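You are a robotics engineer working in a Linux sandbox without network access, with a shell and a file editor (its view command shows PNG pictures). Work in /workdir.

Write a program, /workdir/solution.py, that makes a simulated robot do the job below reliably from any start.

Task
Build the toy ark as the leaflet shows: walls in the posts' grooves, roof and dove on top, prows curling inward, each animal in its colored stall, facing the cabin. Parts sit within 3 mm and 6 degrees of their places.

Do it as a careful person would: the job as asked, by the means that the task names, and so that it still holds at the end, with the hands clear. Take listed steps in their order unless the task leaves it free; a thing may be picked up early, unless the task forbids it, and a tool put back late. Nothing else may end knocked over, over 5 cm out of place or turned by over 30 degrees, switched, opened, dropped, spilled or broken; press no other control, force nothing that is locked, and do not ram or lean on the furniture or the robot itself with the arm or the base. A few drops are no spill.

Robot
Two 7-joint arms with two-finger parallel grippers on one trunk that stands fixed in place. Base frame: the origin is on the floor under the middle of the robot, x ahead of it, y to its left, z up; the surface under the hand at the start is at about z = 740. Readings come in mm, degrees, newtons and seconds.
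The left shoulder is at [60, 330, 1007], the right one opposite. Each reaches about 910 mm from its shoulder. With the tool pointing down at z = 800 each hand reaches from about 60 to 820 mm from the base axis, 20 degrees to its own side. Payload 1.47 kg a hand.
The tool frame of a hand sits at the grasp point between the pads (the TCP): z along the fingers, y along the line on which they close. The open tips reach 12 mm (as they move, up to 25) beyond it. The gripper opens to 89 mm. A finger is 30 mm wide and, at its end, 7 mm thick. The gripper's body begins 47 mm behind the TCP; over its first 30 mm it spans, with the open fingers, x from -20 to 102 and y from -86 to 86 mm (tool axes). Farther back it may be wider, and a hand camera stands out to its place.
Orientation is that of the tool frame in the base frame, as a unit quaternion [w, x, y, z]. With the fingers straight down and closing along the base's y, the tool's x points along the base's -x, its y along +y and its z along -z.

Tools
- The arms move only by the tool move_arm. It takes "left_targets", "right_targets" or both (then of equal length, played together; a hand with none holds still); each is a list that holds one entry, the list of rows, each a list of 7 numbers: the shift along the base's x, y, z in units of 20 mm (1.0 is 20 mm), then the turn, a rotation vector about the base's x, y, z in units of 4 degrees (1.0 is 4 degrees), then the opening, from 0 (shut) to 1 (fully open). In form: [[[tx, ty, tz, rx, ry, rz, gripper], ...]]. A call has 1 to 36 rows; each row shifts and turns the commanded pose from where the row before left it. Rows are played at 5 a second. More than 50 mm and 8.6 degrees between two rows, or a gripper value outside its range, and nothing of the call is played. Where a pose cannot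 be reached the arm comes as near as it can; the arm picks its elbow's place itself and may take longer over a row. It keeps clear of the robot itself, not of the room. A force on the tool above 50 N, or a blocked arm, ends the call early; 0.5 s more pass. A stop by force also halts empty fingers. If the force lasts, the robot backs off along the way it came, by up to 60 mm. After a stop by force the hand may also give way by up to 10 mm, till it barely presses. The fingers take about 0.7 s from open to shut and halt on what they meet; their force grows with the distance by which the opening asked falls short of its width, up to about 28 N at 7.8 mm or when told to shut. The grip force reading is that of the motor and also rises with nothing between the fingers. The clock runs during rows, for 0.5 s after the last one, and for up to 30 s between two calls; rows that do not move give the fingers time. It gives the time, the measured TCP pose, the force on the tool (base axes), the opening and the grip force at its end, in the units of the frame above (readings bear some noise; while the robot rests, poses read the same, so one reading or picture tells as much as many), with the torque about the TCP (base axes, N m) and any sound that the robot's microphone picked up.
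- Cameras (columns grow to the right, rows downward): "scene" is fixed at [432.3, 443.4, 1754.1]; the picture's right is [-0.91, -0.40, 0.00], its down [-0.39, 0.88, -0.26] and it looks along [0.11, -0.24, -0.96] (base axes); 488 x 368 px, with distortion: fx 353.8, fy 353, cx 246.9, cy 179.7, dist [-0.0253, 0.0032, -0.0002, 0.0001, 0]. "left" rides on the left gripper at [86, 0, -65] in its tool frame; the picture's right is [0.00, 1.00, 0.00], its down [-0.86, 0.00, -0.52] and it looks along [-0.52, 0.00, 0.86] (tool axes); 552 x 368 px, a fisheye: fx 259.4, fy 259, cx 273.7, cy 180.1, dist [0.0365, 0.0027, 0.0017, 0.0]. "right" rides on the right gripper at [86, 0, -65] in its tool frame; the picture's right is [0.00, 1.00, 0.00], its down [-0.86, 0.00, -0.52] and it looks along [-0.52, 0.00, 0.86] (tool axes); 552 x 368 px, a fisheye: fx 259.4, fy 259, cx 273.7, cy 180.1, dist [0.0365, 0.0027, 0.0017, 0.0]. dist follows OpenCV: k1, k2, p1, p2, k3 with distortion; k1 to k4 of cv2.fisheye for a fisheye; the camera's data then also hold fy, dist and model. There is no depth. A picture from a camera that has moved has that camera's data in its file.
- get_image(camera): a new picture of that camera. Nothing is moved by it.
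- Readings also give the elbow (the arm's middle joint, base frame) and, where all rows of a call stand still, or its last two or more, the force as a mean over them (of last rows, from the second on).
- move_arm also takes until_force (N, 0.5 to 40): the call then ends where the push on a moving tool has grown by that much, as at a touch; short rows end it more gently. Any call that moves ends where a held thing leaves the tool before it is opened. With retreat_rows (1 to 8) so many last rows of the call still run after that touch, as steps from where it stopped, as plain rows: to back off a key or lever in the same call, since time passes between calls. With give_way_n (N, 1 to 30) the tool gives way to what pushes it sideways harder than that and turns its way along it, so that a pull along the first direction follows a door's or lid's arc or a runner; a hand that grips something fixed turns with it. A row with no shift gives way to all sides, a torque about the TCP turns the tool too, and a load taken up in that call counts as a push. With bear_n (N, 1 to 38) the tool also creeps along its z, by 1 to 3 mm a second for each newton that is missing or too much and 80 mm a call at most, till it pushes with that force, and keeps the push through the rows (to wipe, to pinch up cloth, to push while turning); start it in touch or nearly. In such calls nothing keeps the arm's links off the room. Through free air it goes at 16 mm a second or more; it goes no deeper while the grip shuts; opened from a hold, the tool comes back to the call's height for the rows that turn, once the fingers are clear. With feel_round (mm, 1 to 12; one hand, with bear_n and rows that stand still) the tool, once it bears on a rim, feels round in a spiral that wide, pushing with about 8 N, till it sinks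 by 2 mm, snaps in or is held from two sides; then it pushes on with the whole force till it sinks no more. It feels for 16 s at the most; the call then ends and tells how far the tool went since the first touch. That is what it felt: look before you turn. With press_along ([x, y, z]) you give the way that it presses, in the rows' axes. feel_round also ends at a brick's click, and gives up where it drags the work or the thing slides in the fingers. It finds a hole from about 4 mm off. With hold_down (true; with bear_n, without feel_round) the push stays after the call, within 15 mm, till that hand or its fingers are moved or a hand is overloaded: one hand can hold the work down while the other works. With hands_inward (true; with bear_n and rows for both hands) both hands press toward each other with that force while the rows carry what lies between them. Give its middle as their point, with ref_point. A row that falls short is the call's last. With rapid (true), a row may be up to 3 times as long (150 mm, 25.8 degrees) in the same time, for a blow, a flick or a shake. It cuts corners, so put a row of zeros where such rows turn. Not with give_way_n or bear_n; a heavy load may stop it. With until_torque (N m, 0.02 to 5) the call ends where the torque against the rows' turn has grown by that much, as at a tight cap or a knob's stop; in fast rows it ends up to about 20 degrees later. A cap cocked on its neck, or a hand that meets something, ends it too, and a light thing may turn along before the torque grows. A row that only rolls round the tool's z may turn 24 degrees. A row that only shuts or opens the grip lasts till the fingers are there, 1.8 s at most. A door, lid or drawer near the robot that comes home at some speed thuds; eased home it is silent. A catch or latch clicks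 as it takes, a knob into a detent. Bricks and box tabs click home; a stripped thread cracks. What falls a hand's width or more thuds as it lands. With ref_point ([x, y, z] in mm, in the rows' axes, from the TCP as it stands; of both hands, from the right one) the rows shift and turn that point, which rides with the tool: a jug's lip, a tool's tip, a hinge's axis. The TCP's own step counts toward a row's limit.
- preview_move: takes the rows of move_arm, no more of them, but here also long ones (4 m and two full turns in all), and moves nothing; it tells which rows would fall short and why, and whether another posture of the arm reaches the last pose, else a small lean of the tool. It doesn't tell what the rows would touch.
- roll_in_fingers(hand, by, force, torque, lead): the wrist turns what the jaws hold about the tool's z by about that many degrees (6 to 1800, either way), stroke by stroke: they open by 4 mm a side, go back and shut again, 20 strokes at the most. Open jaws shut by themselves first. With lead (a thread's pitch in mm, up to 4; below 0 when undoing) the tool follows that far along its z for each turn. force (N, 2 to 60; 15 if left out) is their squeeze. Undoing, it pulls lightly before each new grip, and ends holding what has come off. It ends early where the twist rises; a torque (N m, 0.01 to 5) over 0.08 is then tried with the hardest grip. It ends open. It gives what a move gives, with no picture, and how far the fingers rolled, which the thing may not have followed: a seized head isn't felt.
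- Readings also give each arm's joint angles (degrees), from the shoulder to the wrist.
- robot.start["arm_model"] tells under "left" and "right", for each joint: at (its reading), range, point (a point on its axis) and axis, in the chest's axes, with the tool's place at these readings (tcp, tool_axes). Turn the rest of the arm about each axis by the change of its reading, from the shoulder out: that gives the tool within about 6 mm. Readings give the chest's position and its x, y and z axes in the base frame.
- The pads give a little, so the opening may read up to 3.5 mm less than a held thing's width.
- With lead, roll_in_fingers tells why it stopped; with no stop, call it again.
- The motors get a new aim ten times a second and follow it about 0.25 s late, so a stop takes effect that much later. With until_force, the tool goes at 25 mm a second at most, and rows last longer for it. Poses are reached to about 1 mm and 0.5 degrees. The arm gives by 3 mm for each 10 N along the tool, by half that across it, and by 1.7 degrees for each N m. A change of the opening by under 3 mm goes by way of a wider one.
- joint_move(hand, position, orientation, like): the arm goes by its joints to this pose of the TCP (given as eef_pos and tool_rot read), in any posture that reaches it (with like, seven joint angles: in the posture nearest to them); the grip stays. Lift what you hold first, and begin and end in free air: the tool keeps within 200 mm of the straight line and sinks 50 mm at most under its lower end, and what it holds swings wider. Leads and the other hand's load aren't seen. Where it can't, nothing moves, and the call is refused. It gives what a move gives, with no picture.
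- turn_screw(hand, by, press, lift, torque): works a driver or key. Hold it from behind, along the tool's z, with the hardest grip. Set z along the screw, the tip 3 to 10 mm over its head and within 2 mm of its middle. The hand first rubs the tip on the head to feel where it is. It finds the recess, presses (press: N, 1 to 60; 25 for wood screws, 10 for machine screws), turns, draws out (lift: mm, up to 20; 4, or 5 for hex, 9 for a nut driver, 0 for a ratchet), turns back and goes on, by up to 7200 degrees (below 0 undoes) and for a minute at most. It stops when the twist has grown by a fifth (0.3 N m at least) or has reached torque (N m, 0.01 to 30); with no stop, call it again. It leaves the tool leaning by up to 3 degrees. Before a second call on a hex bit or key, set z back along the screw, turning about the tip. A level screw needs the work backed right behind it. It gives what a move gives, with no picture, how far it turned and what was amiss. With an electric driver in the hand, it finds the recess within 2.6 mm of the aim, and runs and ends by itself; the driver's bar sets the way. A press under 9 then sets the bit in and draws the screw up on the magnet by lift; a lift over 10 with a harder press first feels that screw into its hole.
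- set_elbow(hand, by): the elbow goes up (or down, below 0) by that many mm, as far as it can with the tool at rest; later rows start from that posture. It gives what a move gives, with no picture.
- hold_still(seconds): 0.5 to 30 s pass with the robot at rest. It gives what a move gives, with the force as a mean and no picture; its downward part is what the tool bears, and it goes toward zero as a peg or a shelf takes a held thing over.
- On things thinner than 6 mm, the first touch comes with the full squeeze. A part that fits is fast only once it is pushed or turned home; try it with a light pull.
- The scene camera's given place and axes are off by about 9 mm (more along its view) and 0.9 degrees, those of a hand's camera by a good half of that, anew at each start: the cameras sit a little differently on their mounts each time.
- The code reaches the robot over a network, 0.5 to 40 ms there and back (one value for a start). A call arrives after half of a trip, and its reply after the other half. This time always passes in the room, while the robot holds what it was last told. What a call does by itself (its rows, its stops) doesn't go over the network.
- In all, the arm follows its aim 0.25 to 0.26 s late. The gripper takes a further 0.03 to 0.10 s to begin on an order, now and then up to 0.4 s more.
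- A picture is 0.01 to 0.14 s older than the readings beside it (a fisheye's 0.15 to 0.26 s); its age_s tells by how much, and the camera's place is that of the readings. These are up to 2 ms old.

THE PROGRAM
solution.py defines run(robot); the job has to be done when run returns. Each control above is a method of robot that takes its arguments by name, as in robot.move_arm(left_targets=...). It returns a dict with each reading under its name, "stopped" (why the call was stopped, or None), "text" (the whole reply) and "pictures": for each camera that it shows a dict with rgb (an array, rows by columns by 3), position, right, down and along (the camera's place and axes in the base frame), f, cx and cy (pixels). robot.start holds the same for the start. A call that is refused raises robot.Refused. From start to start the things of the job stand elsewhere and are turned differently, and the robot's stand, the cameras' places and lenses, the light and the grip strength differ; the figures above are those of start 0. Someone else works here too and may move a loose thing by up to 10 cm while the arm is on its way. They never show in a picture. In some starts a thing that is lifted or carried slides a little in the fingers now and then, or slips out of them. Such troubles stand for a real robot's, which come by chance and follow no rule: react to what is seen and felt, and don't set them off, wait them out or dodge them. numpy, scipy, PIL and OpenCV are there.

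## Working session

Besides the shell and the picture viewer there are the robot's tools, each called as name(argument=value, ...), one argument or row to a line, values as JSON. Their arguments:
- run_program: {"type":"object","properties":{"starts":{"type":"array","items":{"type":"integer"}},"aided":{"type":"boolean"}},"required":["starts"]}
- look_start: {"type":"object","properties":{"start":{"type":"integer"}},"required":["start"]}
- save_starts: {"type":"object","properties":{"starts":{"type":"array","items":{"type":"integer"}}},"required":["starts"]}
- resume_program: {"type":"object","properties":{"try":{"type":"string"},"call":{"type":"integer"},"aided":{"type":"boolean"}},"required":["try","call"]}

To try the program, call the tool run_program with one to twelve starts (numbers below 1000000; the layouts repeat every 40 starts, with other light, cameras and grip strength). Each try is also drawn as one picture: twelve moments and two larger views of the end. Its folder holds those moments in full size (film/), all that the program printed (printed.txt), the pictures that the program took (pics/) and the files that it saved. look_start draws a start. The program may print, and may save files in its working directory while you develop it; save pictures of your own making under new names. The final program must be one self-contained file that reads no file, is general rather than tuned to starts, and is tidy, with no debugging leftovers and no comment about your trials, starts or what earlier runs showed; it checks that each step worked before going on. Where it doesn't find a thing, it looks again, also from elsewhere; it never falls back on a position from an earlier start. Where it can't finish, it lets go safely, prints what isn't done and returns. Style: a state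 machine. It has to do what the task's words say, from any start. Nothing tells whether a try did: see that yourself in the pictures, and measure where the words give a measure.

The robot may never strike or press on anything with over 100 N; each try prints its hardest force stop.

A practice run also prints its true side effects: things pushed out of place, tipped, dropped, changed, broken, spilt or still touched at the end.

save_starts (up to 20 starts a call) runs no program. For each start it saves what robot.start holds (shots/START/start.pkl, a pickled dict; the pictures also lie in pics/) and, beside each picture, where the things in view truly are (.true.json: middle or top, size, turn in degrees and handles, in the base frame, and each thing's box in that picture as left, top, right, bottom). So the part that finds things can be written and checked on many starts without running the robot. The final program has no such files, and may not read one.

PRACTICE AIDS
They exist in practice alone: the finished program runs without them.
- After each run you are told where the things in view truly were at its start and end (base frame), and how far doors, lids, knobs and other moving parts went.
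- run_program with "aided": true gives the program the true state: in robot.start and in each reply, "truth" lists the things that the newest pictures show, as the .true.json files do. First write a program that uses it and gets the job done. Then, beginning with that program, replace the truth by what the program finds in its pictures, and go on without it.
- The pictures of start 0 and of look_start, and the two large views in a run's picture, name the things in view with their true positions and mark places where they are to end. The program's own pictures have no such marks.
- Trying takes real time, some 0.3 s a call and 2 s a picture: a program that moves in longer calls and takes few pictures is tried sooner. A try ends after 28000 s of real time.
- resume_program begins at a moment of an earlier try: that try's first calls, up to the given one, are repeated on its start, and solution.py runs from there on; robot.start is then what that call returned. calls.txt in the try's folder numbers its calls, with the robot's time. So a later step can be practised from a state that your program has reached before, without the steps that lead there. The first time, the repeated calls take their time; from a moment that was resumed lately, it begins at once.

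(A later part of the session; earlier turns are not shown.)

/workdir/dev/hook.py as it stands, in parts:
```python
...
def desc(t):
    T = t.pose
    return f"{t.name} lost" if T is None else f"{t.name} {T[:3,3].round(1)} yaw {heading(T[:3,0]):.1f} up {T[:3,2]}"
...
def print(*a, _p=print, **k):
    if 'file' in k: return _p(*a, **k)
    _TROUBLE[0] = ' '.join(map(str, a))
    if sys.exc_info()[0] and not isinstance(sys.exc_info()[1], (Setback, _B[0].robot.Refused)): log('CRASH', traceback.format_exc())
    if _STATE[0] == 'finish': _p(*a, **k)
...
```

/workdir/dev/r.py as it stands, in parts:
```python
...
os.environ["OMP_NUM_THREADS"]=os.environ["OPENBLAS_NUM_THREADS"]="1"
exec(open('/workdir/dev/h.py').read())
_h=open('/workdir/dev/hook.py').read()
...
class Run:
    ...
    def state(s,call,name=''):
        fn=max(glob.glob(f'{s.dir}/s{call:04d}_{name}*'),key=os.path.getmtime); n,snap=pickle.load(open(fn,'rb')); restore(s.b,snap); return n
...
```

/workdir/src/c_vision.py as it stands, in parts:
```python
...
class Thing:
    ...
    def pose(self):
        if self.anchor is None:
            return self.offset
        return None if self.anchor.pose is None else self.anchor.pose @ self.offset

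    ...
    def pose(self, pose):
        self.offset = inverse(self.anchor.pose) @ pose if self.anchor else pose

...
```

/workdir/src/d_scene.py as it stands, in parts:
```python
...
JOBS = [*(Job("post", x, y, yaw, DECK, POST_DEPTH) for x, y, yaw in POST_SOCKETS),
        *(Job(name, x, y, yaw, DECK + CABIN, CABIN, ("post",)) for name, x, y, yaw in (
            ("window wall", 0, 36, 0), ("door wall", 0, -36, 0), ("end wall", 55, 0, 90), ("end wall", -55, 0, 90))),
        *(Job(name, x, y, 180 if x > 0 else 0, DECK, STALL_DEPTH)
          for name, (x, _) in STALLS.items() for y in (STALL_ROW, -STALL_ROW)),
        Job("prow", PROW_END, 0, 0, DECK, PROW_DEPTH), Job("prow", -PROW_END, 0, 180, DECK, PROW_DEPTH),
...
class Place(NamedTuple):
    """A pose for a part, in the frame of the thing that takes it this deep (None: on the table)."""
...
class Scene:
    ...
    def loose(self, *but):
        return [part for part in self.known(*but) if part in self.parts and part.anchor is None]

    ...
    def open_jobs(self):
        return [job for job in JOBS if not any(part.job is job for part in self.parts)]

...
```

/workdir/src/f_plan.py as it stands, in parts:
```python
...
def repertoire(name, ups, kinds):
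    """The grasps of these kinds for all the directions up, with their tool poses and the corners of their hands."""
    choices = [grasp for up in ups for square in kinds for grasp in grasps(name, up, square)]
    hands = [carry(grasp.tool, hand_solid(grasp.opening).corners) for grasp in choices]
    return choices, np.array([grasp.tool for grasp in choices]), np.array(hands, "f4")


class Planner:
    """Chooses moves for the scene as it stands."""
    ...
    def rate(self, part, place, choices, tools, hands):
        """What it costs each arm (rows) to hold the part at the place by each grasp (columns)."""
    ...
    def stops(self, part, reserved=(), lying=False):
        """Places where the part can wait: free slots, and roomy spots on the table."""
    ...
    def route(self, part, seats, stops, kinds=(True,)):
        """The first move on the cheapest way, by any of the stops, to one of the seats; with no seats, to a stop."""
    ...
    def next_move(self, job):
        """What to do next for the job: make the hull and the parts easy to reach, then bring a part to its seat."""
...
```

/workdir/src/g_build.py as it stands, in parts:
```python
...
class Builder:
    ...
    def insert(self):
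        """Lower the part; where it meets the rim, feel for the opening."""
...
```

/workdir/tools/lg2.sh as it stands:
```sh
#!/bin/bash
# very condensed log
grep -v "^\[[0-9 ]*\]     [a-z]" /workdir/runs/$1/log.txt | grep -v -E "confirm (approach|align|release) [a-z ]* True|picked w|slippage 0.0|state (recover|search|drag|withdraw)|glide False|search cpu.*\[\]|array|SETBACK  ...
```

run_program(
  starts=[67,68,69,73,74,77,78,71,43,47,51,57],
  aided=true,
)

```text
start 67: the program ran to its end; ended at 1991 s after 1021 calls; force stops 0; side effects: none; picture: runs/027_start67/film.png
truly, at the start (base frame, mm): ark hull middle [688.0, 2.0, 767.0], turned -86.0 degrees; grooved post middle [572.0, 282.0, 783.0], turned -93.0 degrees; grooved post middle [444.0, 227.0, 783.0], turned 7.0 degrees; grooved post middle [439.0, 348.0, 783.0], turned -12.0 degrees; grooved post middle [527.0, 367.0, 783.0], turned 61.0 degrees; door wall middle [675.0, 296.0, 782.0], turned 0.0 degrees; window wall middle [675.0, 372.0, 782.0], turned 0.0 degrees; end wall middle [675.0, 334.0, 782.0], turned 0.0 degrees; end wall middle [675.0, 258.0, 782.0], turned 0.0 degrees; ark roof middle [762.0, -305.0, 765.0], turned 19.0 degrees; curled prow middle [487.0, -349.0, 781.0], turned -90.0 degrees; curled prow middle [603.0, -349.0, 781.0], turned -90.0 degrees; wooden dove middle [635.0, -248.0, 765.0], turned 161.0 degrees; wooden sheep middle [446.0, 4.0, 759.0], turned -68.0 degrees; wooden sheep middle [433.0, -216.0, 759.0], turned 77.0 degrees; wooden giraffe middle [518.0, 317.0, 780.0], turned 15.0 degrees
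truly, at the end (base frame, mm): ark hull middle [689.0, 2.0, 767.0], turned -87.0 degrees; grooved post middle [649.0, 54.0, 823.0], turned 93.0 degrees; grooved post middle [656.0, -55.0, 823.0], turned -177.0 degrees; grooved post middle [721.0, 59.0, 823.0], turned 4.0 degrees; door wall middle [653.0, -1.0, 830.0], turned -86.0 degrees; end wall middle [684.0, 56.0, 830.0], turned 3.0 degrees; ark roof middle [688.0, 1.0, 883.0], turned 93.0 degrees; curled prow middle [700.0, -184.0, 815.0], turned -87.0 degrees; curled prow middle [694.0, -207.0, 749.0], turned -174.0 degrees; wooden dove middle [612.0, 15.0, 746.0], turned 158.0 degrees; wooden sheep middle [701.0, 146.0, 806.0], turned -87.0 degrees; wooden sheep middle [659.0, 143.0, 806.0], turned -86.0 degrees; wooden giraffe middle [704.0, 98.0, 827.0], turned -86.0 degrees; wooden giraffe middle [662.0, 95.0, 827.0], turned -87.0 degrees; wooden elephant middle [715.0, -93.0, 811.0], turned 93.0 degrees; wooden elephant middle [673.0, -95.0, 811.0], turned 94.0 degrees

start 68: the program ran to its end; ended at 1206 s after 665 calls; force stops 0; side effects: none; picture: runs/027_start68/film.png
truly, at the start (base frame, mm): ark hull middle [676.0, -6.0, 767.0], turned 89.0 degrees; grooved post middle [473.0, 444.0, 783.0], turned -112.0 degrees; grooved post middle [567.0, 325.0, 783.0], turned -27.0 degrees; grooved post middle [538.0, 424.0, 783.0], turned 20.0 degrees; grooved post middle [463.0, 288.0, 783.0], turned 99.0 degrees; door wall middle [675.0, 346.0, 782.0], turned 0.0 degrees; window wall middle [675.0, 422.0, 782.0], turned 0.0 degrees; end wall middle [675.0, 384.0, 782.0], turned 0.0 degrees; end wall middle [675.0, 308.0, 782.0], turned 0.0 degrees; ark roof middle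 [695.0, -292.0, 765.0], turned 90.0 degrees; curled prow middle [487.0, -299.0, 781.0], turned -90.0 degrees; curled prow middle [603.0, -299.0, 781.0], turned -90.0 degrees; wooden dove middle [473.0, -366.0, 765.0], turned -147.0 degrees; wooden sheep middle [547.0, 145.0, 759.0], turned 94.0 degrees; wooden sheep middle [562.0, -81.0, 759.0], turned 167.0 degrees; wooden giraffe middle [476.0, 12.0, 780.0], turned -4.0 degrees
truly, at the end (base frame, mm): ark hull middle [677.0, -4.0, 767.0], turned 89.0 degrees; grooved post middle [639.0, -59.0, 823.0], turned 179.0 degrees; grooved post middle [714.0, 51.0, 823.0], turned -1.0 degrees; grooved post middle [642.0, 52.0, 823.0], turned 89.0 degrees; window wall middle [641.0, -4.0, 830.0], turned 89.0 degrees; ark roof middle [678.0, -2.0, 883.0], turned -91.0 degrees; curled prow middle [679.0, 182.0, 815.0], turned 89.0 degrees; curled prow middle [673.0, -189.0, 815.0], turned -91.0 degrees; wooden dove middle [678.0, -2.0, 919.0], turned 89.0 degrees; wooden sheep middle [654.0, -147.0, 806.0], turned 89.0 degrees; wooden sheep middle [695.0, -147.0, 806.0], turned 89.0 degrees; wooden giraffe middle [696.0, -99.0, 827.0], turned 89.0 degrees; wooden giraffe middle [655.0, -98.0, 827.0], turned 89.0 degrees; wooden elephant middle [657.0, 92.0, 811.0], turned -91.0 degrees; wooden elephant middle [699.0, 92.0, 811.0], turned -91.0 degrees; wooden lion middle [700.0, 138.0, 810.0], turned -91.0 degrees

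start 69: the program ran to its end; ended at 1900 s after 1105 calls; force stops 0; side effects: none; picture: runs/027_start69/film.png
truly, at the start (base frame, mm): ark hull middle [690.0, 71.0, 767.0], turned -90.0 degrees; grooved post middle [438.0, 489.0, 783.0], turned -76.0 degrees; grooved post middle [576.0, 477.0, 783.0], turned -6.0 degrees; grooved post middle [477.0, 405.0, 783.0], turned 12.0 degrees; grooved post middle [565.0, 346.0, 783.0], turned 80.0 degrees; door wall middle [675.0, 396.0, 782.0], turned 0.0 degrees; window wall middle [675.0, 472.0, 782.0], turned 0.0 degrees; end wall middle [675.0, 434.0, 782.0], turned 0.0 degrees; end wall middle [675.0, 358.0, 782.0], turned 0.0 degrees; ark roof middle [794.0, -250.0, 765.0], turned 167.0 degrees; curled prow middle [487.0, -249.0, 781.0], turned -90.0 degrees; curled prow middle [603.0, -249.0, 781.0], turned -90.0 degrees; wooden dove middle [581.0, -130.0, 765.0], turned 30.0 degrees; wooden sheep middle [550.0, 269.0, 759.0], turned 79.0 degrees; wooden sheep middle [545.0, -307.0, 759.0], turned 151.0 degrees; wooden giraffe middle [563.0, 400.0, 780.0], turned 115.0 degrees
truly, at the end (base frame, mm): ark hull middle [690.0, 70.0, 767.0], turned -90.0 degrees; grooved post middle [726.0, 125.0, 823.0], turned 0.0 degrees; grooved post middle [654.0, 125.0, 823.0], turned 90.0 degrees; grooved post middle [654.0, 15.0, 823.0], turned -180.0 degrees; door wall middle [653.0, 70.0, 830.0], turned -90.0 degrees; ark roof middle [691.0, 70.0, 883.0], turned -90.0 degrees; curled prow middle [691.0, -116.0, 815.0], turned -90.0 degrees; curled prow middle [689.0, 256.0, 815.0], turned 91.0 degrees; wooden dove middle [691.0, 71.0, 919.0], turned -90.0 degrees; wooden sheep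 middle [711.0, 213.0, 806.0], turned -90.0 degrees; wooden sheep middle [668.0, 213.0, 806.0], turned -90.0 degrees; wooden giraffe middle [669.0, 166.0, 827.0], turned -89.0 degrees; wooden giraffe middle [711.0, 165.0, 827.0], turned -90.0 degrees; wooden elephant middle [670.0, -25.0, 811.0], turned 90.0 degrees; wooden elephant middle [712.0, -26.0, 811.0], turned 90.0 degrees; wooden lion middle [670.0, -73.0, 810.0], turned 90.0 degrees

start 73: the program ran to its end; ended at 1373 s after 770 calls; force stops 0; side effects: none; picture: runs/027_start73/film.png
truly, at the start (base frame, mm): ark hull middle [704.0, 44.0, 767.0], turned -88.0 degrees; grooved post middle [457.0, 406.0, 783.0], turned -91.0 degrees; grooved post middle [569.0, 316.0, 783.0], turned 2.0 degrees; grooved post middle [477.0, 355.0, 783.0], turned 40.0 degrees; grooved post middle [479.0, 267.0, 783.0], turned 84.0 degrees; door wall middle [675.0, 346.0, 782.0], turned 0.0 degrees; window wall middle [675.0, 422.0, 782.0], turned 0.0 degrees; end wall middle [675.0, 384.0, 782.0], turned 0.0 degrees; end wall middle [675.0, 308.0, 782.0], turned 0.0 degrees; ark roof middle [785.0, -284.0, 765.0], turned 56.0 degrees; curled prow middle [487.0, -299.0, 781.0], turned -90.0 degrees; curled prow middle [603.0, -299.0, 781.0], turned -90.0 degrees; wooden dove middle [659.0, -309.0, 765.0], turned 52.0 degrees; wooden sheep middle [527.0, 187.0, 759.0], turned -108.0 degrees; wooden sheep middle [608.0, -182.0, 759.0], turned 1.0 degrees; wooden giraffe middle [520.0, -39.0, 780.0], turned -9.0 degrees
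truly, at the end (base frame, mm): ark hull middle [698.0, 43.0, 767.0], turned -92.0 degrees; grooved post middle [660.0, -11.0, 823.0], turned 177.0 degrees; grooved post middle [736.0, 96.0, 823.0], turned -2.0 degrees; grooved post middle [732.0, -14.0, 823.0], turned -92.0 degrees; grooved post middle [664.0, 99.0, 823.0], turned 88.0 degrees; door wall middle [662.0, 44.0, 830.0], turned -92.0 degrees; end wall middle [695.0, -13.0, 830.0], turned -2.0 degrees; ark roof middle [699.0, 43.0, 883.0], turned 87.0 degrees; curled prow middle [705.0, 229.0, 815.0], turned 88.0 degrees; curled prow middle [690.0, -143.0, 815.0], turned -92.0 degrees; wooden dove middle [699.0, 43.0, 919.0], turned -93.0 degrees; wooden sheep middle [725.0, 185.0, 806.0], turned -92.0 degrees; wooden sheep middle [683.0, 187.0, 806.0], turned -92.0 degrees; wooden giraffe middle [723.0, 136.0, 827.0], turned -92.0 degrees; wooden giraffe middle [681.0, 138.0, 827.0], turned -92.0 degrees; wooden elephant middle [715.0, -54.0, 811.0], turned 88.0 degrees

start 74: the program ran to its end; ended at 1347 s after 757 calls; force stops 0; side effects: none; picture: runs/027_start74/film.png
truly, at the start (base frame, mm): ark hull middle [673.0, 45.0, 767.0], turned -90.0 degrees; grooved post middle [487.0, 312.0, 783.0], turned -123.0 degrees; grooved post middle [572.0, 342.0, 783.0], turned 35.0 degrees; grooved post middle [564.0, 422.0, 783.0], turned -3.0 degrees; grooved post middle [516.0, 391.0, 783.0], turned 97.0 degrees; door wall middle [675.0, 346.0, 782.0], turned 0.0 degrees; window wall middle [675.0, 422.0, 782.0], turned 0.0 degrees; end wall middle [675.0, 384.0, 782.0], turned 0.0 degrees; end wall middle [675.0, 308.0, 782.0], turned 0.0 degrees; ark roof middle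 [715.0, -292.0, 765.0], turned -107.0 degrees; curled prow middle [487.0, -299.0, 781.0], turned -90.0 degrees; curled prow middle [603.0, -299.0, 781.0], turned -90.0 degrees; wooden dove middle [544.0, -144.0, 765.0], turned -66.0 degrees; wooden sheep middle [518.0, 84.0, 759.0], turned 11.0 degrees; wooden sheep middle [785.0, -139.0, 759.0], turned 67.0 degrees; wooden giraffe middle [555.0, -222.0, 780.0], turned 117.0 degrees
truly, at the end (base frame, mm): ark hull middle [673.0, 44.0, 767.0], turned -90.0 degrees; grooved post middle [709.0, -11.0, 823.0], turned -90.0 degrees; grooved post middle [637.0, 99.0, 823.0], turned 90.0 degrees; grooved post middle [710.0, 99.0, 823.0], turned 0.0 degrees; grooved post middle [636.0, -11.0, 823.0], turned 180.0 degrees; door wall middle [637.0, 45.0, 830.0], turned -91.0 degrees; end wall middle [672.0, -11.0, 830.0], turned 0.0 degrees; ark roof middle [675.0, 45.0, 883.0], turned -90.0 degrees; curled prow middle [672.0, -142.0, 815.0], turned -90.0 degrees; curled prow middle [675.0, 229.0, 815.0], turned 90.0 degrees; wooden dove middle [675.0, 46.0, 919.0], turned -90.0 degrees; wooden sheep middle [695.0, 186.0, 806.0], turned -90.0 degrees; wooden sheep middle [653.0, 187.0, 806.0], turned -90.0 degrees; wooden giraffe middle [652.0, 139.0, 827.0], turned -90.0 degrees; wooden giraffe middle [695.0, 138.0, 827.0], turned -90.0 degrees; wooden elephant middle [652.0, -52.0, 811.0], turned 89.0 degrees

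start 77: the program ran to its end; ended at 1361 s after 766 calls; force stops 0; side effects: none; picture: runs/027_start77/film.png
truly, at the start (base frame, mm): ark hull middle [692.0, 16.0, 767.0], turned -93.0 degrees; grooved post middle [481.0, 358.0, 783.0], turned -82.0 degrees; grooved post middle [558.0, 248.0, 783.0], turned 18.0 degrees; grooved post middle [542.0, 370.0, 783.0], turned 1.0 degrees; grooved post middle [546.0, 295.0, 783.0], turned 99.0 degrees; door wall middle [675.0, 296.0, 782.0], turned 0.0 degrees; window wall middle [675.0, 372.0, 782.0], turned 0.0 degrees; end wall middle [675.0, 334.0, 782.0], turned 0.0 degrees; end wall middle [675.0, 258.0, 782.0], turned 0.0 degrees; ark roof middle [774.0, -320.0, 765.0], turned -151.0 degrees; curled prow middle [487.0, -349.0, 781.0], turned -90.0 degrees; curled prow middle [603.0, -349.0, 781.0], turned -90.0 degrees; wooden dove middle [443.0, -227.0, 765.0], turned 162.0 degrees; wooden sheep middle [520.0, -108.0, 759.0], turned 119.0 degrees; wooden sheep middle [505.0, -210.0, 759.0], turned 23.0 degrees; wooden giraffe middle [484.0, 93.0, 780.0], turned -131.0 degrees
truly, at the end (base frame, mm): ark hull middle [694.0, 16.0, 767.0], turned -93.0 degrees; grooved post middle [732.0, 69.0, 823.0], turned -2.0 degrees; grooved post middle [660.0, 73.0, 823.0], turned 87.0 degrees; grooved post middle [655.0, -37.0, 823.0], turned 177.0 degrees; door wall middle [658.0, 18.0, 830.0], turned -93.0 degrees; end wall middle [696.0, 70.0, 830.0], turned -3.0 degrees; ark roof middle [695.0, 16.0, 883.0], turned -93.0 degrees; curled prow middle [684.0, -170.0, 815.0], turned -93.0 degrees; curled prow middle [703.0, 202.0, 815.0], turned 87.0 degrees; wooden dove middle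 [696.0, 16.0, 919.0], turned -93.0 degrees; wooden sheep middle [722.0, 157.0, 806.0], turned -93.0 degrees; wooden sheep middle [680.0, 160.0, 806.0], turned -93.0 degrees; wooden giraffe middle [677.0, 112.0, 827.0], turned -93.0 degrees; wooden giraffe middle [719.0, 109.0, 827.0], turned -94.0 degrees; wooden elephant middle [711.0, -81.0, 811.0], turned 87.0 degrees; wooden elephant middle [668.0, -79.0, 811.0], turned 87.0 degrees

start 78: the program ran to its end; ended at 1575 s after 886 calls; force stops 0; side effects: none; picture: runs/027_start78/film.png
truly, at the start (base frame, mm): ark hull middle [678.0, 44.0, 767.0], turned -90.0 degrees; grooved post middle [479.0, 423.0, 783.0], turned -64.0 degrees; grooved post middle [583.0, 278.0, 783.0], turned 18.0 degrees; grooved post middle [473.0, 337.0, 783.0], turned -23.0 degrees; grooved post middle [523.0, 237.0, 783.0], turned 52.0 degrees; door wall middle [675.0, 346.0, 782.0], turned 0.0 degrees; window wall middle [675.0, 422.0, 782.0], turned 0.0 degrees; end wall middle [675.0, 384.0, 782.0], turned 0.0 degrees; end wall middle [675.0, 308.0, 782.0], turned 0.0 degrees; ark roof middle [726.0, -258.0, 765.0], turned 127.0 degrees; curled prow middle [487.0, -299.0, 781.0], turned -90.0 degrees; curled prow middle [603.0, -299.0, 781.0], turned -90.0 degrees; wooden dove middle [606.0, -343.0, 765.0], turned -165.0 degrees; wooden sheep middle [532.0, 376.0, 759.0], turned 164.0 degrees; wooden sheep middle [520.0, 90.0, 759.0], turned 103.0 degrees; wooden giraffe middle [549.0, -65.0, 780.0], turned 12.0 degrees
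truly, at the end (base frame, mm): ark hull middle [680.0, 43.0, 767.0], turned -91.0 degrees; grooved post middle [717.0, 98.0, 823.0], turned -1.0 degrees; grooved post middle [645.0, 99.0, 823.0], turned 89.0 degrees; grooved post middle [643.0, -11.0, 823.0], turned 179.0 degrees; door wall middle [644.0, 44.0, 830.0], turned -91.0 degrees; end wall middle [681.0, 99.0, 830.0], turned -1.0 degrees; ark roof middle [680.0, 42.0, 883.0], turned -92.0 degrees; curled prow middle [676.0, -143.0, 815.0], turned -91.0 degrees; curled prow middle [684.0, 229.0, 815.0], turned 89.0 degrees; wooden dove middle [680.0, 42.0, 919.0], turned -91.0 degrees; wooden sheep middle [662.0, 187.0, 806.0], turned -91.0 degrees; wooden sheep middle [704.0, 186.0, 806.0], turned -91.0 degrees; wooden giraffe middle [703.0, 137.0, 827.0], turned -91.0 degrees; wooden giraffe middle [661.0, 139.0, 827.0], turned -91.0 degrees; wooden elephant middle [657.0, -51.0, 811.0], turned 89.0 degrees; wooden elephant middle [699.0, -53.0, 811.0], turned 88.0 degrees

start 71: the program ran to its end; ended at 1438 s after 798 calls; force stops 0; side effects: none; picture: runs/027_start71/film.png
truly, at the start (base frame, mm): ark hull middle [716.0, 14.0, 767.0], turned -95.0 degrees; grooved post middle [457.0, 399.0, 783.0], turned -90.0 degrees; grooved post middle [512.0, 267.0, 783.0], turned 16.0 degrees; grooved post middle [495.0, 363.0, 783.0], turned 23.0 degrees; grooved post middle [525.0, 201.0, 783.0], turned 76.0 degrees; door wall middle [675.0, 296.0, 782.0], turned 0.0 degrees; window wall middle [675.0, 372.0, 782.0], turned 0.0 degrees; end wall middle [675.0, 334.0, 782.0], turned 0.0 degrees; end wall middle [675.0, 258.0, 782.0], turned 0.0 degrees; ark roof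 middle [735.0, -341.0, 765.0], turned -166.0 degrees; curled prow middle [487.0, -349.0, 781.0], turned -90.0 degrees; curled prow middle [603.0, -349.0, 781.0], turned -90.0 degrees; wooden dove middle [569.0, -379.0, 765.0], turned -114.0 degrees; wooden sheep middle [512.0, 140.0, 759.0], turned 112.0 degrees; wooden sheep middle [852.0, -209.0, 759.0], turned -165.0 degrees; wooden giraffe middle [582.0, 149.0, 780.0], turned 61.0 degrees
truly, at the end (base frame, mm): ark hull middle [694.0, 14.0, 767.0], turned -90.0 degrees; grooved post middle [729.0, 70.0, 823.0], turned 1.0 degrees; grooved post middle [658.0, -41.0, 823.0], turned -180.0 degrees; grooved post middle [657.0, 69.0, 823.0], turned 90.0 degrees; door wall middle [658.0, 14.0, 830.0], turned -90.0 degrees; ark roof middle [696.0, 14.0, 883.0], turned -89.0 degrees; curled prow middle [695.0, -171.0, 815.0], turned -90.0 degrees; curled prow middle [692.0, 201.0, 815.0], turned 90.0 degrees; wooden dove middle [696.0, 14.0, 919.0], turned -89.0 degrees; wooden sheep middle [672.0, 157.0, 806.0], turned -89.0 degrees; wooden sheep middle [714.0, 158.0, 806.0], turned -90.0 degrees; wooden giraffe middle [714.0, 110.0, 827.0], turned -90.0 degrees; wooden giraffe middle [672.0, 109.0, 827.0], turned -90.0 degrees; wooden elephant middle [673.0, -81.0, 811.0], turned 90.0 degrees; wooden elephant middle [715.0, -81.0, 811.0], turned 91.0 degrees; wooden lion middle [674.0, -129.0, 810.0], turned 90.0 degrees

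start 43: the program ran to its end; ended at 1550 s after 878 calls; force stops 0; side effects: none; picture: runs/027_start43/film.png
truly, at the start (base frame, mm): ark hull middle [727.0, -78.0, 767.0], turned -90.0 degrees; grooved post middle [541.0, 204.0, 783.0], turned -92.0 degrees; grooved post middle [482.0, 251.0, 783.0], turned 14.0 degrees; grooved post middle [552.0, 321.0, 783.0], turned -16.0 degrees; grooved post middle [565.0, 141.0, 783.0], turned 115.0 degrees; door wall middle [725.0, 246.0, 782.0], turned 0.0 degrees; window wall middle [725.0, 322.0, 782.0], turned 0.0 degrees; end wall middle [725.0, 284.0, 782.0], turned 0.0 degrees; end wall middle [725.0, 208.0, 782.0], turned 0.0 degrees; ark roof middle [765.0, -381.0, 765.0], turned -79.0 degrees; curled prow middle [537.0, -399.0, 781.0], turned -90.0 degrees; curled prow middle [653.0, -399.0, 781.0], turned -90.0 degrees; wooden dove middle [638.0, -337.0, 765.0], turned 62.0 degrees; wooden sheep middle [581.0, -229.0, 759.0], turned -161.0 degrees; wooden sheep middle [580.0, -64.0, 759.0], turned 100.0 degrees; wooden giraffe middle [853.0, -6.0, 780.0], turned 112.0 degrees
truly, at the end (base frame, mm): ark hull middle [660.0, -80.0, 767.0], turned -87.0 degrees; grooved post middle [622.0, -27.0, 823.0], turned 93.0 degrees; grooved post middle [627.0, -137.0, 823.0], turned -177.0 degrees; grooved post middle [552.0, 321.0, 783.0], turned -16.0 degrees; grooved post middle [693.0, -23.0, 823.0], turned 3.0 degrees; door wall middle [725.0, 246.0, 782.0], turned 0.0 degrees; window wall middle [725.0, 322.0, 782.0], turned 0.0 degrees; end wall middle [725.0, 284.0, 782.0], turned 0.0 degrees; end wall middle [725.0, 208.0, 782.0], turned 0.0 degrees; ark roof middle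 [765.0, -381.0, 765.0], turned -79.0 degrees; curled prow middle [668.0, -266.0, 815.0], turned -87.0 degrees; curled prow middle [651.0, 106.0, 815.0], turned 93.0 degrees; wooden dove middle [638.0, -337.0, 765.0], turned 62.0 degrees; wooden sheep middle [675.0, 64.0, 806.0], turned -87.0 degrees; wooden sheep middle [632.0, 62.0, 806.0], turned -87.0 degrees; wooden giraffe middle [634.0, 14.0, 827.0], turned -87.0 degrees

start 47: the program ran to its end; ended at 1400 s after 799 calls; force stops 0; side effects: none; picture: runs/027_start47/film.png
truly, at the start (base frame, mm): ark hull middle [694.0, -44.0, 767.0], turned -91.0 degrees; grooved post middle [456.0, 323.0, 783.0], turned -114.0 degrees; grooved post middle [467.0, 238.0, 783.0], turned -13.0 degrees; grooved post middle [548.0, 304.0, 783.0], turned -16.0 degrees; grooved post middle [546.0, 221.0, 783.0], turned 81.0 degrees; door wall middle [675.0, 246.0, 782.0], turned 0.0 degrees; window wall middle [675.0, 322.0, 782.0], turned 0.0 degrees; end wall middle [675.0, 284.0, 782.0], turned 0.0 degrees; end wall middle [675.0, 208.0, 782.0], turned 0.0 degrees; ark roof middle [831.0, -393.0, 765.0], turned 105.0 degrees; curled prow middle [487.0, -399.0, 781.0], turned -90.0 degrees; curled prow middle [603.0, -399.0, 781.0], turned -90.0 degrees; wooden dove middle [694.0, -336.0, 765.0], turned 66.0 degrees; wooden sheep middle [523.0, -262.0, 759.0], turned 9.0 degrees; wooden sheep middle [478.0, -64.0, 759.0], turned -178.0 degrees; wooden giraffe middle [603.0, 237.0, 780.0], turned -91.0 degrees
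truly, at the end (base frame, mm): ark hull middle [677.0, -46.0, 767.0], turned -87.0 degrees; grooved post middle [644.0, -103.0, 823.0], turned -177.0 degrees; grooved post middle [711.0, 11.0, 823.0], turned 3.0 degrees; grooved post middle [638.0, 7.0, 823.0], turned 93.0 degrees; door wall middle [641.0, -48.0, 830.0], turned -87.0 degrees; end wall middle [674.0, 9.0, 830.0], turned -177.0 degrees; ark roof middle [678.0, -47.0, 883.0], turned -87.0 degrees; curled prow middle [687.0, -232.0, 815.0], turned -87.0 degrees; curled prow middle [667.0, 139.0, 815.0], turned 93.0 degrees; wooden dove middle [678.0, -46.0, 919.0], turned -87.0 degrees; wooden sheep middle [649.0, 95.0, 806.0], turned -87.0 degrees; wooden sheep middle [691.0, 98.0, 806.0], turned -87.0 degrees; wooden giraffe middle [652.0, 47.0, 827.0], turned -87.0 degrees; wooden giraffe middle [694.0, 50.0, 827.0], turned -87.0 degrees; wooden elephant middle [662.0, -143.0, 811.0], turned 93.0 degrees; wooden elephant middle [704.0, -141.0, 811.0], turned 93.0 degrees

start 51: the program ran to its end; ended at 1559 s after 866 calls; force stops 0; side effects: none; picture: runs/027_start51/film.png
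truly, at the start (base frame, mm): ark hull middle [727.0, 22.0, 767.0], turned -90.0 degrees; grooved post middle [512.0, 370.0, 783.0], turned -111.0 degrees; grooved post middle [620.0, 312.0, 783.0], turned 6.0 degrees; grooved post middle [633.0, 374.0, 783.0], turned 0.0 degrees; grooved post middle [580.0, 340.0, 783.0], turned 61.0 degrees; door wall middle [725.0, 296.0, 782.0], turned 0.0 degrees; window wall middle [725.0, 372.0, 782.0], turned 0.0 degrees; end wall middle [725.0, 334.0, 782.0], turned 0.0 degrees; end wall middle [725.0, 258.0, 782.0], turned 0.0 degrees; ark roof middle [927.0, -332.0, 765.0], turned -33.0 degrees; curled prow middle [537.0, -349.0, 781.0], turned -90.0 degrees; curled prow middle [653.0, -349.0, 781.0], turned -90.0 degrees; wooden dove middle [587.0, -159.0, 765.0], turned -140.0 degrees; wooden sheep middle [517.0, -118.0, 759.0], turned 9.0 degrees; wooden sheep middle [850.0, -23.0, 759.0], turned -83.0 degrees; wooden giraffe middle [627.0, -92.0, 780.0], turned 82.0 degrees
truly, at the end (base frame, mm): ark hull middle [692.0, 22.0, 767.0], turned -90.0 degrees; grooved post middle [656.0, -33.0, 823.0], turned -180.0 degrees; grooved post middle [729.0, 77.0, 823.0], turned 0.0 degrees; grooved post middle [656.0, 77.0, 823.0], turned 90.0 degrees; door wall middle [656.0, 22.0, 830.0], turned -90.0 degrees; ark roof middle [692.0, 22.0, 883.0], turned 90.0 degrees; curled prow middle [693.0, -165.0, 815.0], turned -90.0 degrees; curled prow middle [693.0, 208.0, 815.0], turned 90.0 degrees; wooden dove middle [693.0, 22.0, 919.0], turned -90.0 degrees; wooden sheep middle [671.0, 165.0, 806.0], turned -90.0 degrees; wooden sheep middle [713.0, 164.0, 806.0], turned -90.0 degrees; wooden giraffe middle [672.0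, 116.0, 827.0], turned -90.0 degrees; wooden giraffe middle [714.0, 117.0, 827.0], turned -90.0 degrees; wooden elephant middle [672.0, -74.0, 811.0], turned 90.0 degrees; wooden elephant middle [714.0, -74.0, 811.0], turned 90.0 degrees; wooden lion middle [714.0, -122.0, 810.0], turned 90.0 degrees

start 57: the program ran to its end; ended at 1541 s after 874 calls; force stops 0; side effects: none; picture: runs/027_start57/film.png
truly, at the start (base frame, mm): ark hull middle [766.0, -13.0, 767.0], turned -94.0 degrees; grooved post middle [480.0, 313.0, 783.0], turned -78.0 degrees; grooved post middle [515.0, 202.0, 783.0], turned 4.0 degrees; grooved post middle [520.0, 365.0, 783.0], turned -14.0 degrees; grooved post middle [587.0, 257.0, 783.0], turned 64.0 degrees; door wall middle [725.0, 296.0, 782.0], turned 0.0 degrees; window wall middle [725.0, 372.0, 782.0], turned 0.0 degrees; end wall middle [725.0, 334.0, 782.0], turned 0.0 degrees; end wall middle [725.0, 258.0, 782.0], turned 0.0 degrees; ark roof middle [874.0, -356.0, 765.0], turned -77.0 degrees; curled prow middle [537.0, -349.0, 781.0], turned -90.0 degrees; curled prow middle [653.0, -349.0, 781.0], turned -90.0 degrees; wooden dove middle [513.0, -190.0, 765.0], turned -109.0 degrees; wooden sheep middle [572.0, -35.0, 759.0], turned -114.0 degrees; wooden sheep middle [614.0, 197.0, 759.0], turned -4.0 degrees; wooden giraffe middle [643.0, 287.0, 780.0], turned -120.0 degrees
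truly, at the end (base frame, mm): ark hull middle [692.0, -14.0, 767.0], turned -90.0 degrees; grooved post middle [656.0, 42.0, 823.0], turned 90.0 degrees; grooved post middle [656.0, -69.0, 823.0], turned 180.0 degrees; grooved post middle [729.0, 42.0, 823.0], turned 0.0 degrees; door wall middle [656.0, -14.0, 830.0], turned -90.0 degrees; end wall middle [692.0, 41.0, 830.0], turned 0.0 degrees; ark roof middle [694.0, -13.0, 883.0], turned 90.0 degrees; curled prow middle [692.0, -199.0, 815.0], turned -90.0 degrees; curled prow middle [693.0, 172.0, 815.0], turned 90.0 degrees; wooden dove middle [695.0, -12.0, 919.0], turned -90.0 degrees; wooden sheep middle [714.0, 130.0, 806.0], turned -91.0 degrees; wooden sheep middle [672.0, 129.0, 806.0], turned -90.0 degrees; wooden giraffe middle [672.0, 82.0, 827.0], turned -90.0 degrees; wooden giraffe middle [714.0, 82.0, 827.0], turned -90.0 degrees; wooden elephant middle [672.0, -109.0, 811.0], turned 90.0 degrees; wooden elephant middle [714.0, -109.0, 811.0], turned 90.0 degrees
```

```bash
cd /workdir; head -1 runs/027_start67/log.txt; grep -c CRASH runs/027*/log.txt | tr '\n' ' '; tools/lg2.sh 027_start67 175 | sed -n '/prow \[/,$p' | grep -v REFUSED | head -90
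```

```text
[0 0] ENV (True, {'OPENBLAS_NUM_THREADS': '1', 'OMP_NUM_THREADS': '1'})
runs/027_start43/log.txt:0 runs/027_start47/log.txt:0 runs/027_start51/log.txt:0 runs/027_start57/log.txt:0 runs/027_start67/log.txt:0 runs/027_start68/log.txt:0 runs/027_start69/log.txt:0 runs/027_start71/log.txt:0 runs/027_start73/log.txt:0 runs/027_start74/log.txt:0 runs/027_start77/log.txt:0 runs/027_start78/log.txt:0 [738 1373] ===== right prow [603.1 -345.2 745.8] yaw -90.4  cost 1.0 lean 0 0 -> [701. -180. 780.]  tool [7. -0. 56.]
[752 1400] TEXT move_arm stopped in row 1 (right hand): the held thing left the tool; the commanded pose is now the measured one
[752 1400] SETBACK in transport transport: the right arm was stopped in row 1 (right hand): the held thing left the tool; the commanded pose is now the measured one
[774 1431] FOUND prow [729. -202.6 746.7] yaw -173.7 up [-0.98 -0.11 0.15] 1.66 False TRUE [-0.7 -0.7 0.8] yaw -0 tilt 80 mine tilt 81
[774 1431] ===== right prow [487.1 -345.9 745.7] yaw -90.3 up [-0. 0.01 1.] cost 1.0 lean 1 0 -> [701. -180. 780.]  tool [7. -0. 56.]
[799 1494] ===== right dove [634.2 -248.5 739.7] yaw 160.7  cost 6.7 lean 0 0 -> [545. -345. 746.] STOP  tool [-1. -0. 47.]
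[815 1535] TEXT move_arm stopped in row 8 (right hand): the held thing left the tool; the commanded pose is now the measured one
[815 1535] SETBACK in insert insert: the dove has left the fingers
[839 1569] FOUND dove [569.2 -344. 762.8] yaw -178.6 up [-0.91 -0.04 0.41] 1.45 True TRUE [-0.7 -0.1 0.2] yaw 1 tilt 66 mine tilt 66
[839 1569] ===== right roof [761.9 -305.7 739.7] yaw -161.4  cost 7.4 lean 0 0 -> [505. -115. 740.] STOP  tool [21. 0. 62.]
[862 1640] ===== left roof [505.2 -114.6 739.7] yaw 0.3  cost 3.5 lean 12 12 -> [689. 2. 858.]  tool [-45. 0. 65.]
[888 1700] ===== left dove [569.2 -344. 762.8] yaw -178.6 up [-0.91 -0.04 0.41] cost 28.5 lean 45 45 -> [483. -21. 746.] STOP ROUGH up [0. -1. 0.] tool [-19. -24. 43.]
[898 1751] state measure
[916 1774] measured [1.46 0.63 0.7 -1.66 -0.78 -0.22] vs injected TRUE [0.5 -0.8 0.3] yaw -1 tilt 70 mine tilt 70 cpu 0.7
[919 1784] TEXT move_arm stopped in row 24 (left hand): the held thing left the tool; the commanded pose is now the measured one
[919 1784] SETBACK in transport transport: the left arm was stopped in row 24 (left hand): the held thing left the tool; the commanded pose is now the measured one
[943 1818] FOUND dove [757.1 -126.1 829.5] yaw 99.1 up [-0.13 0.83 -0.55] 1.17 False mine tilt 123
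[943 1818] ===== right elephant [714.7 -92.7 787.3] yaw 93.0 up [-0.01 0.02 1.] cost 6.7 lean 11 12 -> [464. 0. 740.] STOP  tool [-3. -0. 48.]
[970 1880] FOUND dove [891. -159.6 778.3] yaw -138.1 up [0.48 -0.73 0.48] 1.17 True mine tilt 61
[970 1880] state inspect
[1012 1976] inspect hull True 1.61 [0.12 0.28 -0. 0. -0. 0.23] TRUE [0.3 0.4 0.3] yaw -0 tilt 0
[1012 1976] state finish
[1014 1991] END ['prow', 'dove'] cpu 320 MB 211 setbacks 6
```

```bash
cd /workdir; tools/lg2.sh 027_start43 150 | grep -v -E "REFUSED|FOUND hull|measure" | head -60
```

```text
[0 0] ENV (True, {'OPENBLAS_NUM_THREADS': '1', 'OMP_NUM_THREADS': '1'})
[0 0] state survey
[78 116] survey cpu 31 missing []
[78 116] ===== right hull [727.6 -78.6 739.7] yaw -89.7  cost 0.9 lean 14 PULL tool [144. -47. 67.]
[110 188] ===== right sheep [582. -228.3 739.7] yaw -160.8  cost 5.8 lean 0 0 -> [519. -145. 740.] STOP  tool [-0. -0. 35.]
[133 231] ===== left hull [709.9 -81.3 739.7] yaw -99.9  cost 0.9 lean 14 PULL tool [-144. -47. 67.]
[166 283] ===== left giraffe [607. 25.2 739.7] yaw -72.4  cost 8.5 lean 12 12 -> [520. -239. 740.] STOP  tool [-14. -0. 51.]
[190 325] ===== left hull [692.8 -78.5 739.7] yaw -90.4  cost 0.9 lean 14 PULL tool [-144. -47. 67.]
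[222 372] ===== left sheep [580.1 -65.2 739.7] yaw 100.3  cost 8.6 lean 0 0 -> [514. -65. 740.] STOP  tool [6. -0. 43.]
[246 418] ===== right hull [679.9 -76.3 739.7] yaw -83.2  cost 0.9 lean 14 PULL tool [144. -47. 67.]
[278 467] ===== left hull [665.7 -78.6 739.7] yaw -91.1  cost 0.9 lean 14 PULL tool [-144. -47. 67.]
[311 517] ===== right giraffe [853.2 -7. 739.7] yaw 112.0  cost 15.4 lean 36 36 -> [504. -480. 740.] STOP ROUGH  tool [13. 11. 89.]
[381 622] ===== right post [565.2 140.9 739.7] yaw 114.4  cost 1.6 lean 12 12 -> [693. -21. 780.]  tool [-2. -0. 76.]
[416 681] FOUND post [647.4 -32.7 804.1] yaw -105.4 up [-0.97 -0.23 -0.01] 1.66 True TRUE [0.5 -0.4 0.1] yaw 6 tilt 90 mine tilt 90
[416 681] ===== left post [647.4 -32.7 804.1] yaw -105.4 up [-0.97 -0.23 -0.01] cost 12.6 lean 45 45 -> [570. -310. 740.] STOP  tool [14. -0. 86.]
[441 751] ===== right post [569.8 -309.4 739.7] yaw 119.8  cost 1.6 lean 12 12 -> [693. -21. 780.]  tool [-2. -0. 76.]
[467 799] ===== left post [541.3 204.4 739.7] yaw -91.7  cost 1.2 lean 0 0 -> [621. -24. 780.]  tool [-0. 1. 73.]
[493 851] ===== right post [482.4 250.7 739.7] yaw 13.0  cost 1.6 lean 12 12 -> [626. -134. 780.]  tool [-2. -0. 76.]
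[519 899] ===== right elephant [491. 18. 739.7] yaw 166.1  cost 0.8 lean 0 0 -> [685. -173. 787.]  tool [-6. -0. 44.]
[543 942] ===== left elephant [837.6 215. 739.7] yaw 16.6  cost 8.6 lean 24 24 -> [514. 20. 740.] STOP  tool [1. -0. 49.]
[567 988] ===== right elephant [514.3 19.3 739.7] yaw 0.6  cost 0.8 lean 0 0 -> [643. -174. 787.]  tool [-6. -0. 44.]
[592 1039] ===== left giraffe [519.9 -240.5 739.7] yaw -60.4  cost 1.7 lean 12 12 -> [677. 19. 787.]  tool [-14. -0. 51.]
[618 1086] ===== right giraffe [505.1 -480.5 739.7] yaw -0.6  cost 2.3 lean 0 0 -> [635. 18. 787.]  tool [8. -0. 67.]
[677 1180] ===== right lion [506.5 117.9 739.7] yaw -46.6  cost 0.9 lean 0 0 -> [687. -221. 787.]  tool [-6. -0. 42.]
[701 1226] ===== right lion [609.6 245.4 739.7] yaw 78.1  cost 3.2 lean 24 24 -> [645. -223. 787.]  tool [-18. -0. 43.]
[728 1275] ===== left sheep [518.7 -145.3 739.7] yaw 0.4  cost 1.0 lean 0 0 -> [674. 67. 787.]  tool [-6. -0. 41.]
[755 1329] ===== left sheep [514.4 -65.2 739.7] yaw 0.3  cost 1.0 lean 0 0 -> [631. 63. 787.]  tool [-6. -0. 41.]
[781 1381] ===== right prow [536.9 -395.1 745.7] yaw -89.9  cost 1.0 lean 0 0 -> [668. -262. 780.]  tool [7. -0. 56.]
[807 1428] ===== right prow [653.3 -395.6 745.8] yaw -90.1 up [-0.01 0.01 1.] cost 2.4 lean 24 24 -> [651. 102. 780.]  tool [1. -0. 60.]
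[831 1474] state inspect
[873 1539] inspect hull True 1.74 [0.25 0.22 -0. 0. 0. 0.02] TRUE [-0. 0. 0.3] yaw 0 tilt 0
[873 1539] state finish
[875 1550] END ['post', 'window wall', 'door wall', 'end wall', 'end wall', 'roof', 'dove'] cpu 136 MB 210 setbacks 1
```

```bash
cd /workdir; cat > /tmp/p43.py <<'E'
import sys; sys.path.insert(0,'/workdir/dev')
from r import *
R=Run('027_start43'); R.state(831,'inspect'); b,S=R.b,R.S
print({JOBS.index(j):n for j,n in b.moves.items()})
P=Planner(S,b.arms); job=S.open_jobs()[0]; part=[p for p in S.loose() if p.name=='post'][0]; print(job,desc(part),part.moves)
seats=S.seats(job); stops=P.stops(part); print(len(stops), sorted({tuple(s.pose[:2,3].round()) for s in stops}))
ch,tools,hands=repertoire('post',((0.,0.,1.),),(True,))
for nm,pl in (('here',Place(part.pose)),('seat',seats[0])):
    c=P.rate(part,pl,ch,tools,hands); print(nm,pl.pose[:3,3],np.isfinite(c).sum(1),c.min(1))
print(P.route(part,seats,stops)); print(P.next_move(job))
E
python /tmp/p43.py 2>&1 | sed 's/np.float64//g' | cut -c1-600; for s in 69 78 57 51 71 73 74 77 47 68; do echo "== $s"; tools/lg2.sh 027_start$s 150 | grep -E "SETBACK|FOUND|ROUGH|EXAMINE|False|missing \['" | grep -v "FOUND hull" | sed 's/; the commanded.*//' | cut -c1-150; done; tools/lg2.sh 027_start67 150 | grep -E "SETBACK" | cut -c1-140
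```

```text
{0: 9, 1: 3, 2: 1, 3: 1, 8: 1, 9: 2, 10: 1, 11: 1, 12: 1, 13: 1, 14: 1, 15: 1, 16: 1, 17: 1}
Job(name='post', x=55, y=36, yaw=0, rim=54.0, depth=14.0, needs=()) post [551.9  321.56 739.66] yaw -15.9 up [ 0. -0.  1.] 0
192 [((505.0), (-290.0)), ((510.0), (-170.0)), ((510.0), (-60.0)), ((510.0), (0.0)), ((510.0), (155.0)), ((510.0), (255.0)), ((510.0), (315.0)), ((515.0), (-225.0)), ((515.0), (-115.0)), ((515.0), (55.0)), ((535.0), (205.0)), ((540.0), (105.0)), ((555.0), (-265.0)), ((565.0), (260.0)), ((570.0), (155.0)), ((590.0), (210.0))]
here [551.9  321.56 739.66] [403  60] [0.   1.44]
seat [ 698.3  -133.03  779.66] [ 48 195] [1.48 0.02]
Move(cost=np.float32(4.9670386), thing=<r.Thing object at 0x7fb75f546250>, arm=<r.Arm object at 0x7fb75f54a710>, grasp=Grasp(tool=array([[-0.  , -1.  ,  0.  , -0.  ],
       [-0.81,  0.  ,  0.59, -5.1 ],
       [-0.59,  0.  , -0.81, 87.12],
       [ 0.  ,  0.  ,  0.  ,  1.  ]]), width=(20.000000000020002), opening=28, cost=(2.05013309725625), square=True), place=Place(offset=array([[ 1.,  0.,  0., 55.],
       [ 0.,  1.,  0., 36.],
       [ 0.,  0.,  1., 40.],
       [ 0.,  0.,  0.,  1.]]), anchor=<r.Thing object at 0x7fb75f2c0c20>, depth=14.0, cost=0.0), pull=None)
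Move(cost=np.float32(4.9670386), thing=<r.Thing object at 0x7fb75f546250>, arm=<r.Arm object at 0x7fb75f54a710>, grasp=Grasp(tool=array([[-0.  , -1.  ,  0.  , -0.  ],
       [-0.81,  0.  ,  0.59, -5.1 ],
       [-0.59,  0.  , -0.81, 87.12],
       [ 0.  ,  0.  ,  0.  ,  1.  ]]), width=(20.000000000020002), opening=28, cost=(2.05013309725625), square=True), place=Place(offset=array([[ 1.,  0.,  0., 55.],
       [ 0.,  1.,  0., 36.],
       [ 0.,  0.,  1., 40.],
       [ 0.,  0.,  0.,  1.]]), anchor=<r.Thing object at 0x7fb75f2c0c20>, depth=14.0, cost=0.0), pull=None)
== 69
[441 764] SETBACK in transport transport: the left arm was stopped (left hand): the held thing left the tool
[463 794] FOUND giraffe [592.1 288.7 748.2] yaw 61.9 up [0.88 -0.47 -0.01] 1.44 False TRUE [0.1 0.2 0.3] yaw 0 tilt 91 mine tilt 91
[488 854] ===== left giraffe [592.1 288.7 748.2] yaw 61.9 up [0.88 -0.47 -0.01] cost 26.4 lean 1 1 -> [489. 420. 748.] STOP ROUGH up [0. 1. -0.] tool 
[530 928] ===== left giraffe [488.7 419. 748.2] yaw -0.4 up [-0.01 -1. -0.01] cost 17.7 lean 37 54 -> [539. -20. 740.] STOP ROUGH  tool [-4. 23. 38.]
[553 968] SETBACK in measure measure: the left arm was stopped in row 6 (left hand): the held thing left the tool
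[576 999] FOUND giraffe [539.6 85.9 748.2] yaw 92.3 up [1. 0.04 -0.01] 1.55 False TRUE [0.5 0.4 0.3] yaw -0 tilt 91 mine tilt 91
[576 999] ===== left giraffe [539.6 85.9 748.2] yaw 92.3 up [1. 0.04 -0.01] cost 28.3 lean 1 1 -> [489. 420. 748.] STOP ROUGH up [0. 1. -0.] tool [-13
[644 1124] ===== left giraffe [536.7 93.5 748.2] yaw 88.4 up [1. -0.03 -0.01] cost 27.5 lean 1 1 -> [489. 420. 748.] STOP ROUGH up [0. 1. -0.] tool [-
[685 1191] ===== left giraffe [489.7 418.4 748.2] yaw -0.5 up [-0.01 -1. -0.01] cost 17.7 lean 37 54 -> [539. -20. 740.] STOP ROUGH  tool [-4. 23. 38.
[725 1259] release giraffe False 0.53 [0. 0. 0. 0. 0. 0.] TRUE [20. -2. -0.1] yaw -13 tilt 0
[725 1259] SETBACK in release release: the giraffe is not seen where it was
[749 1295] FOUND giraffe [559. -22.1 740.1] yaw -13.3  1.56 False TRUE [-0. 0.3 -0.1] yaw 0 tilt 0 mine tilt 0
== 78
[78 117] survey cpu 44 missing ['dove']
[116 197] FOUND dove [605.9 -343.5 739.5] yaw -164.9  1.63 False TRUE [-0.6 0.3 0.5] yaw -0 tilt 0 mine tilt 0
[555 960] SETBACK in transport transport: the right arm was stopped in row 1 (right hand): the held thing left the tool
[580 999] FOUND lion [513.5 45.7 758.3] yaw 107.3 up [-0.36 0.93 0.09] 1.47 True mine tilt 85
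== 57
[774 1373] FOUND roof [845. -364.5 739.6] yaw 129.5  1.65 False TRUE [-0. -0.5 0.4] yaw 179 tilt 0 mine tilt 0
== 51
[198 328] ===== right sheep [850.1 -21.9 740.] yaw -83.2  cost 11.9 lean 36 36 -> [514. 275. 740.] STOP ROUGH  tool [1. -13. 38.]
[271 465] approach post False 0.48 [0. 0. 0. -0. 0. 0.] TRUE [-0.4 -1.6 0.] yaw 48 tilt 0
[271 465] SETBACK in approach approach: the post is not seen where it was
[294 496] FOUND post [619.5 312.1 740.] yaw 6.0  1.66 False TRUE [0.5 -0.1 0.] yaw -0 tilt 0 mine tilt 0
== 71
== 73
== 74
[635 1150] SETBACK in transport transport: the right arm was stopped (right hand): the held thing left the tool
[657 1178] FOUND roof [750.6 -315.8 740.] yaw 70.5  1.50 False TRUE [0.4 -0.2 0.] yaw 179 tilt 0 mine tilt 0
== 77
== 47
[698 1233] FOUND roof [801.8 -403.2 739.7] yaw -48.8  1.66 False TRUE [0.2 0.2 0.3] yaw 180 tilt 0 mine tilt 0
== 68
[109 198] SETBACK in measure measure: the right arm was stopped in row 6 (right hand): the held thing left the tool; the commanded pose is n
[300 583] SETBACK in pick pick: the left arm was stopped in row 13 (left hand): the held thing left the tool; the commanded pose is now the 
[614 1160] SETBACK in transport transport: the right arm was stopped in row 2 (right hand): the held thing left the tool; the commanded pose
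[752 1400] SETBACK in transport transport: the right arm was stopped in row 1 (right hand): the held thing left the tool; the commanded pose
[815 1535] SETBACK in insert insert: the dove has left the fingers
[919 1784] SETBACK in transport transport: the left arm was stopped in row 24 (left hand): the held thing left the tool; the commanded pose 
```

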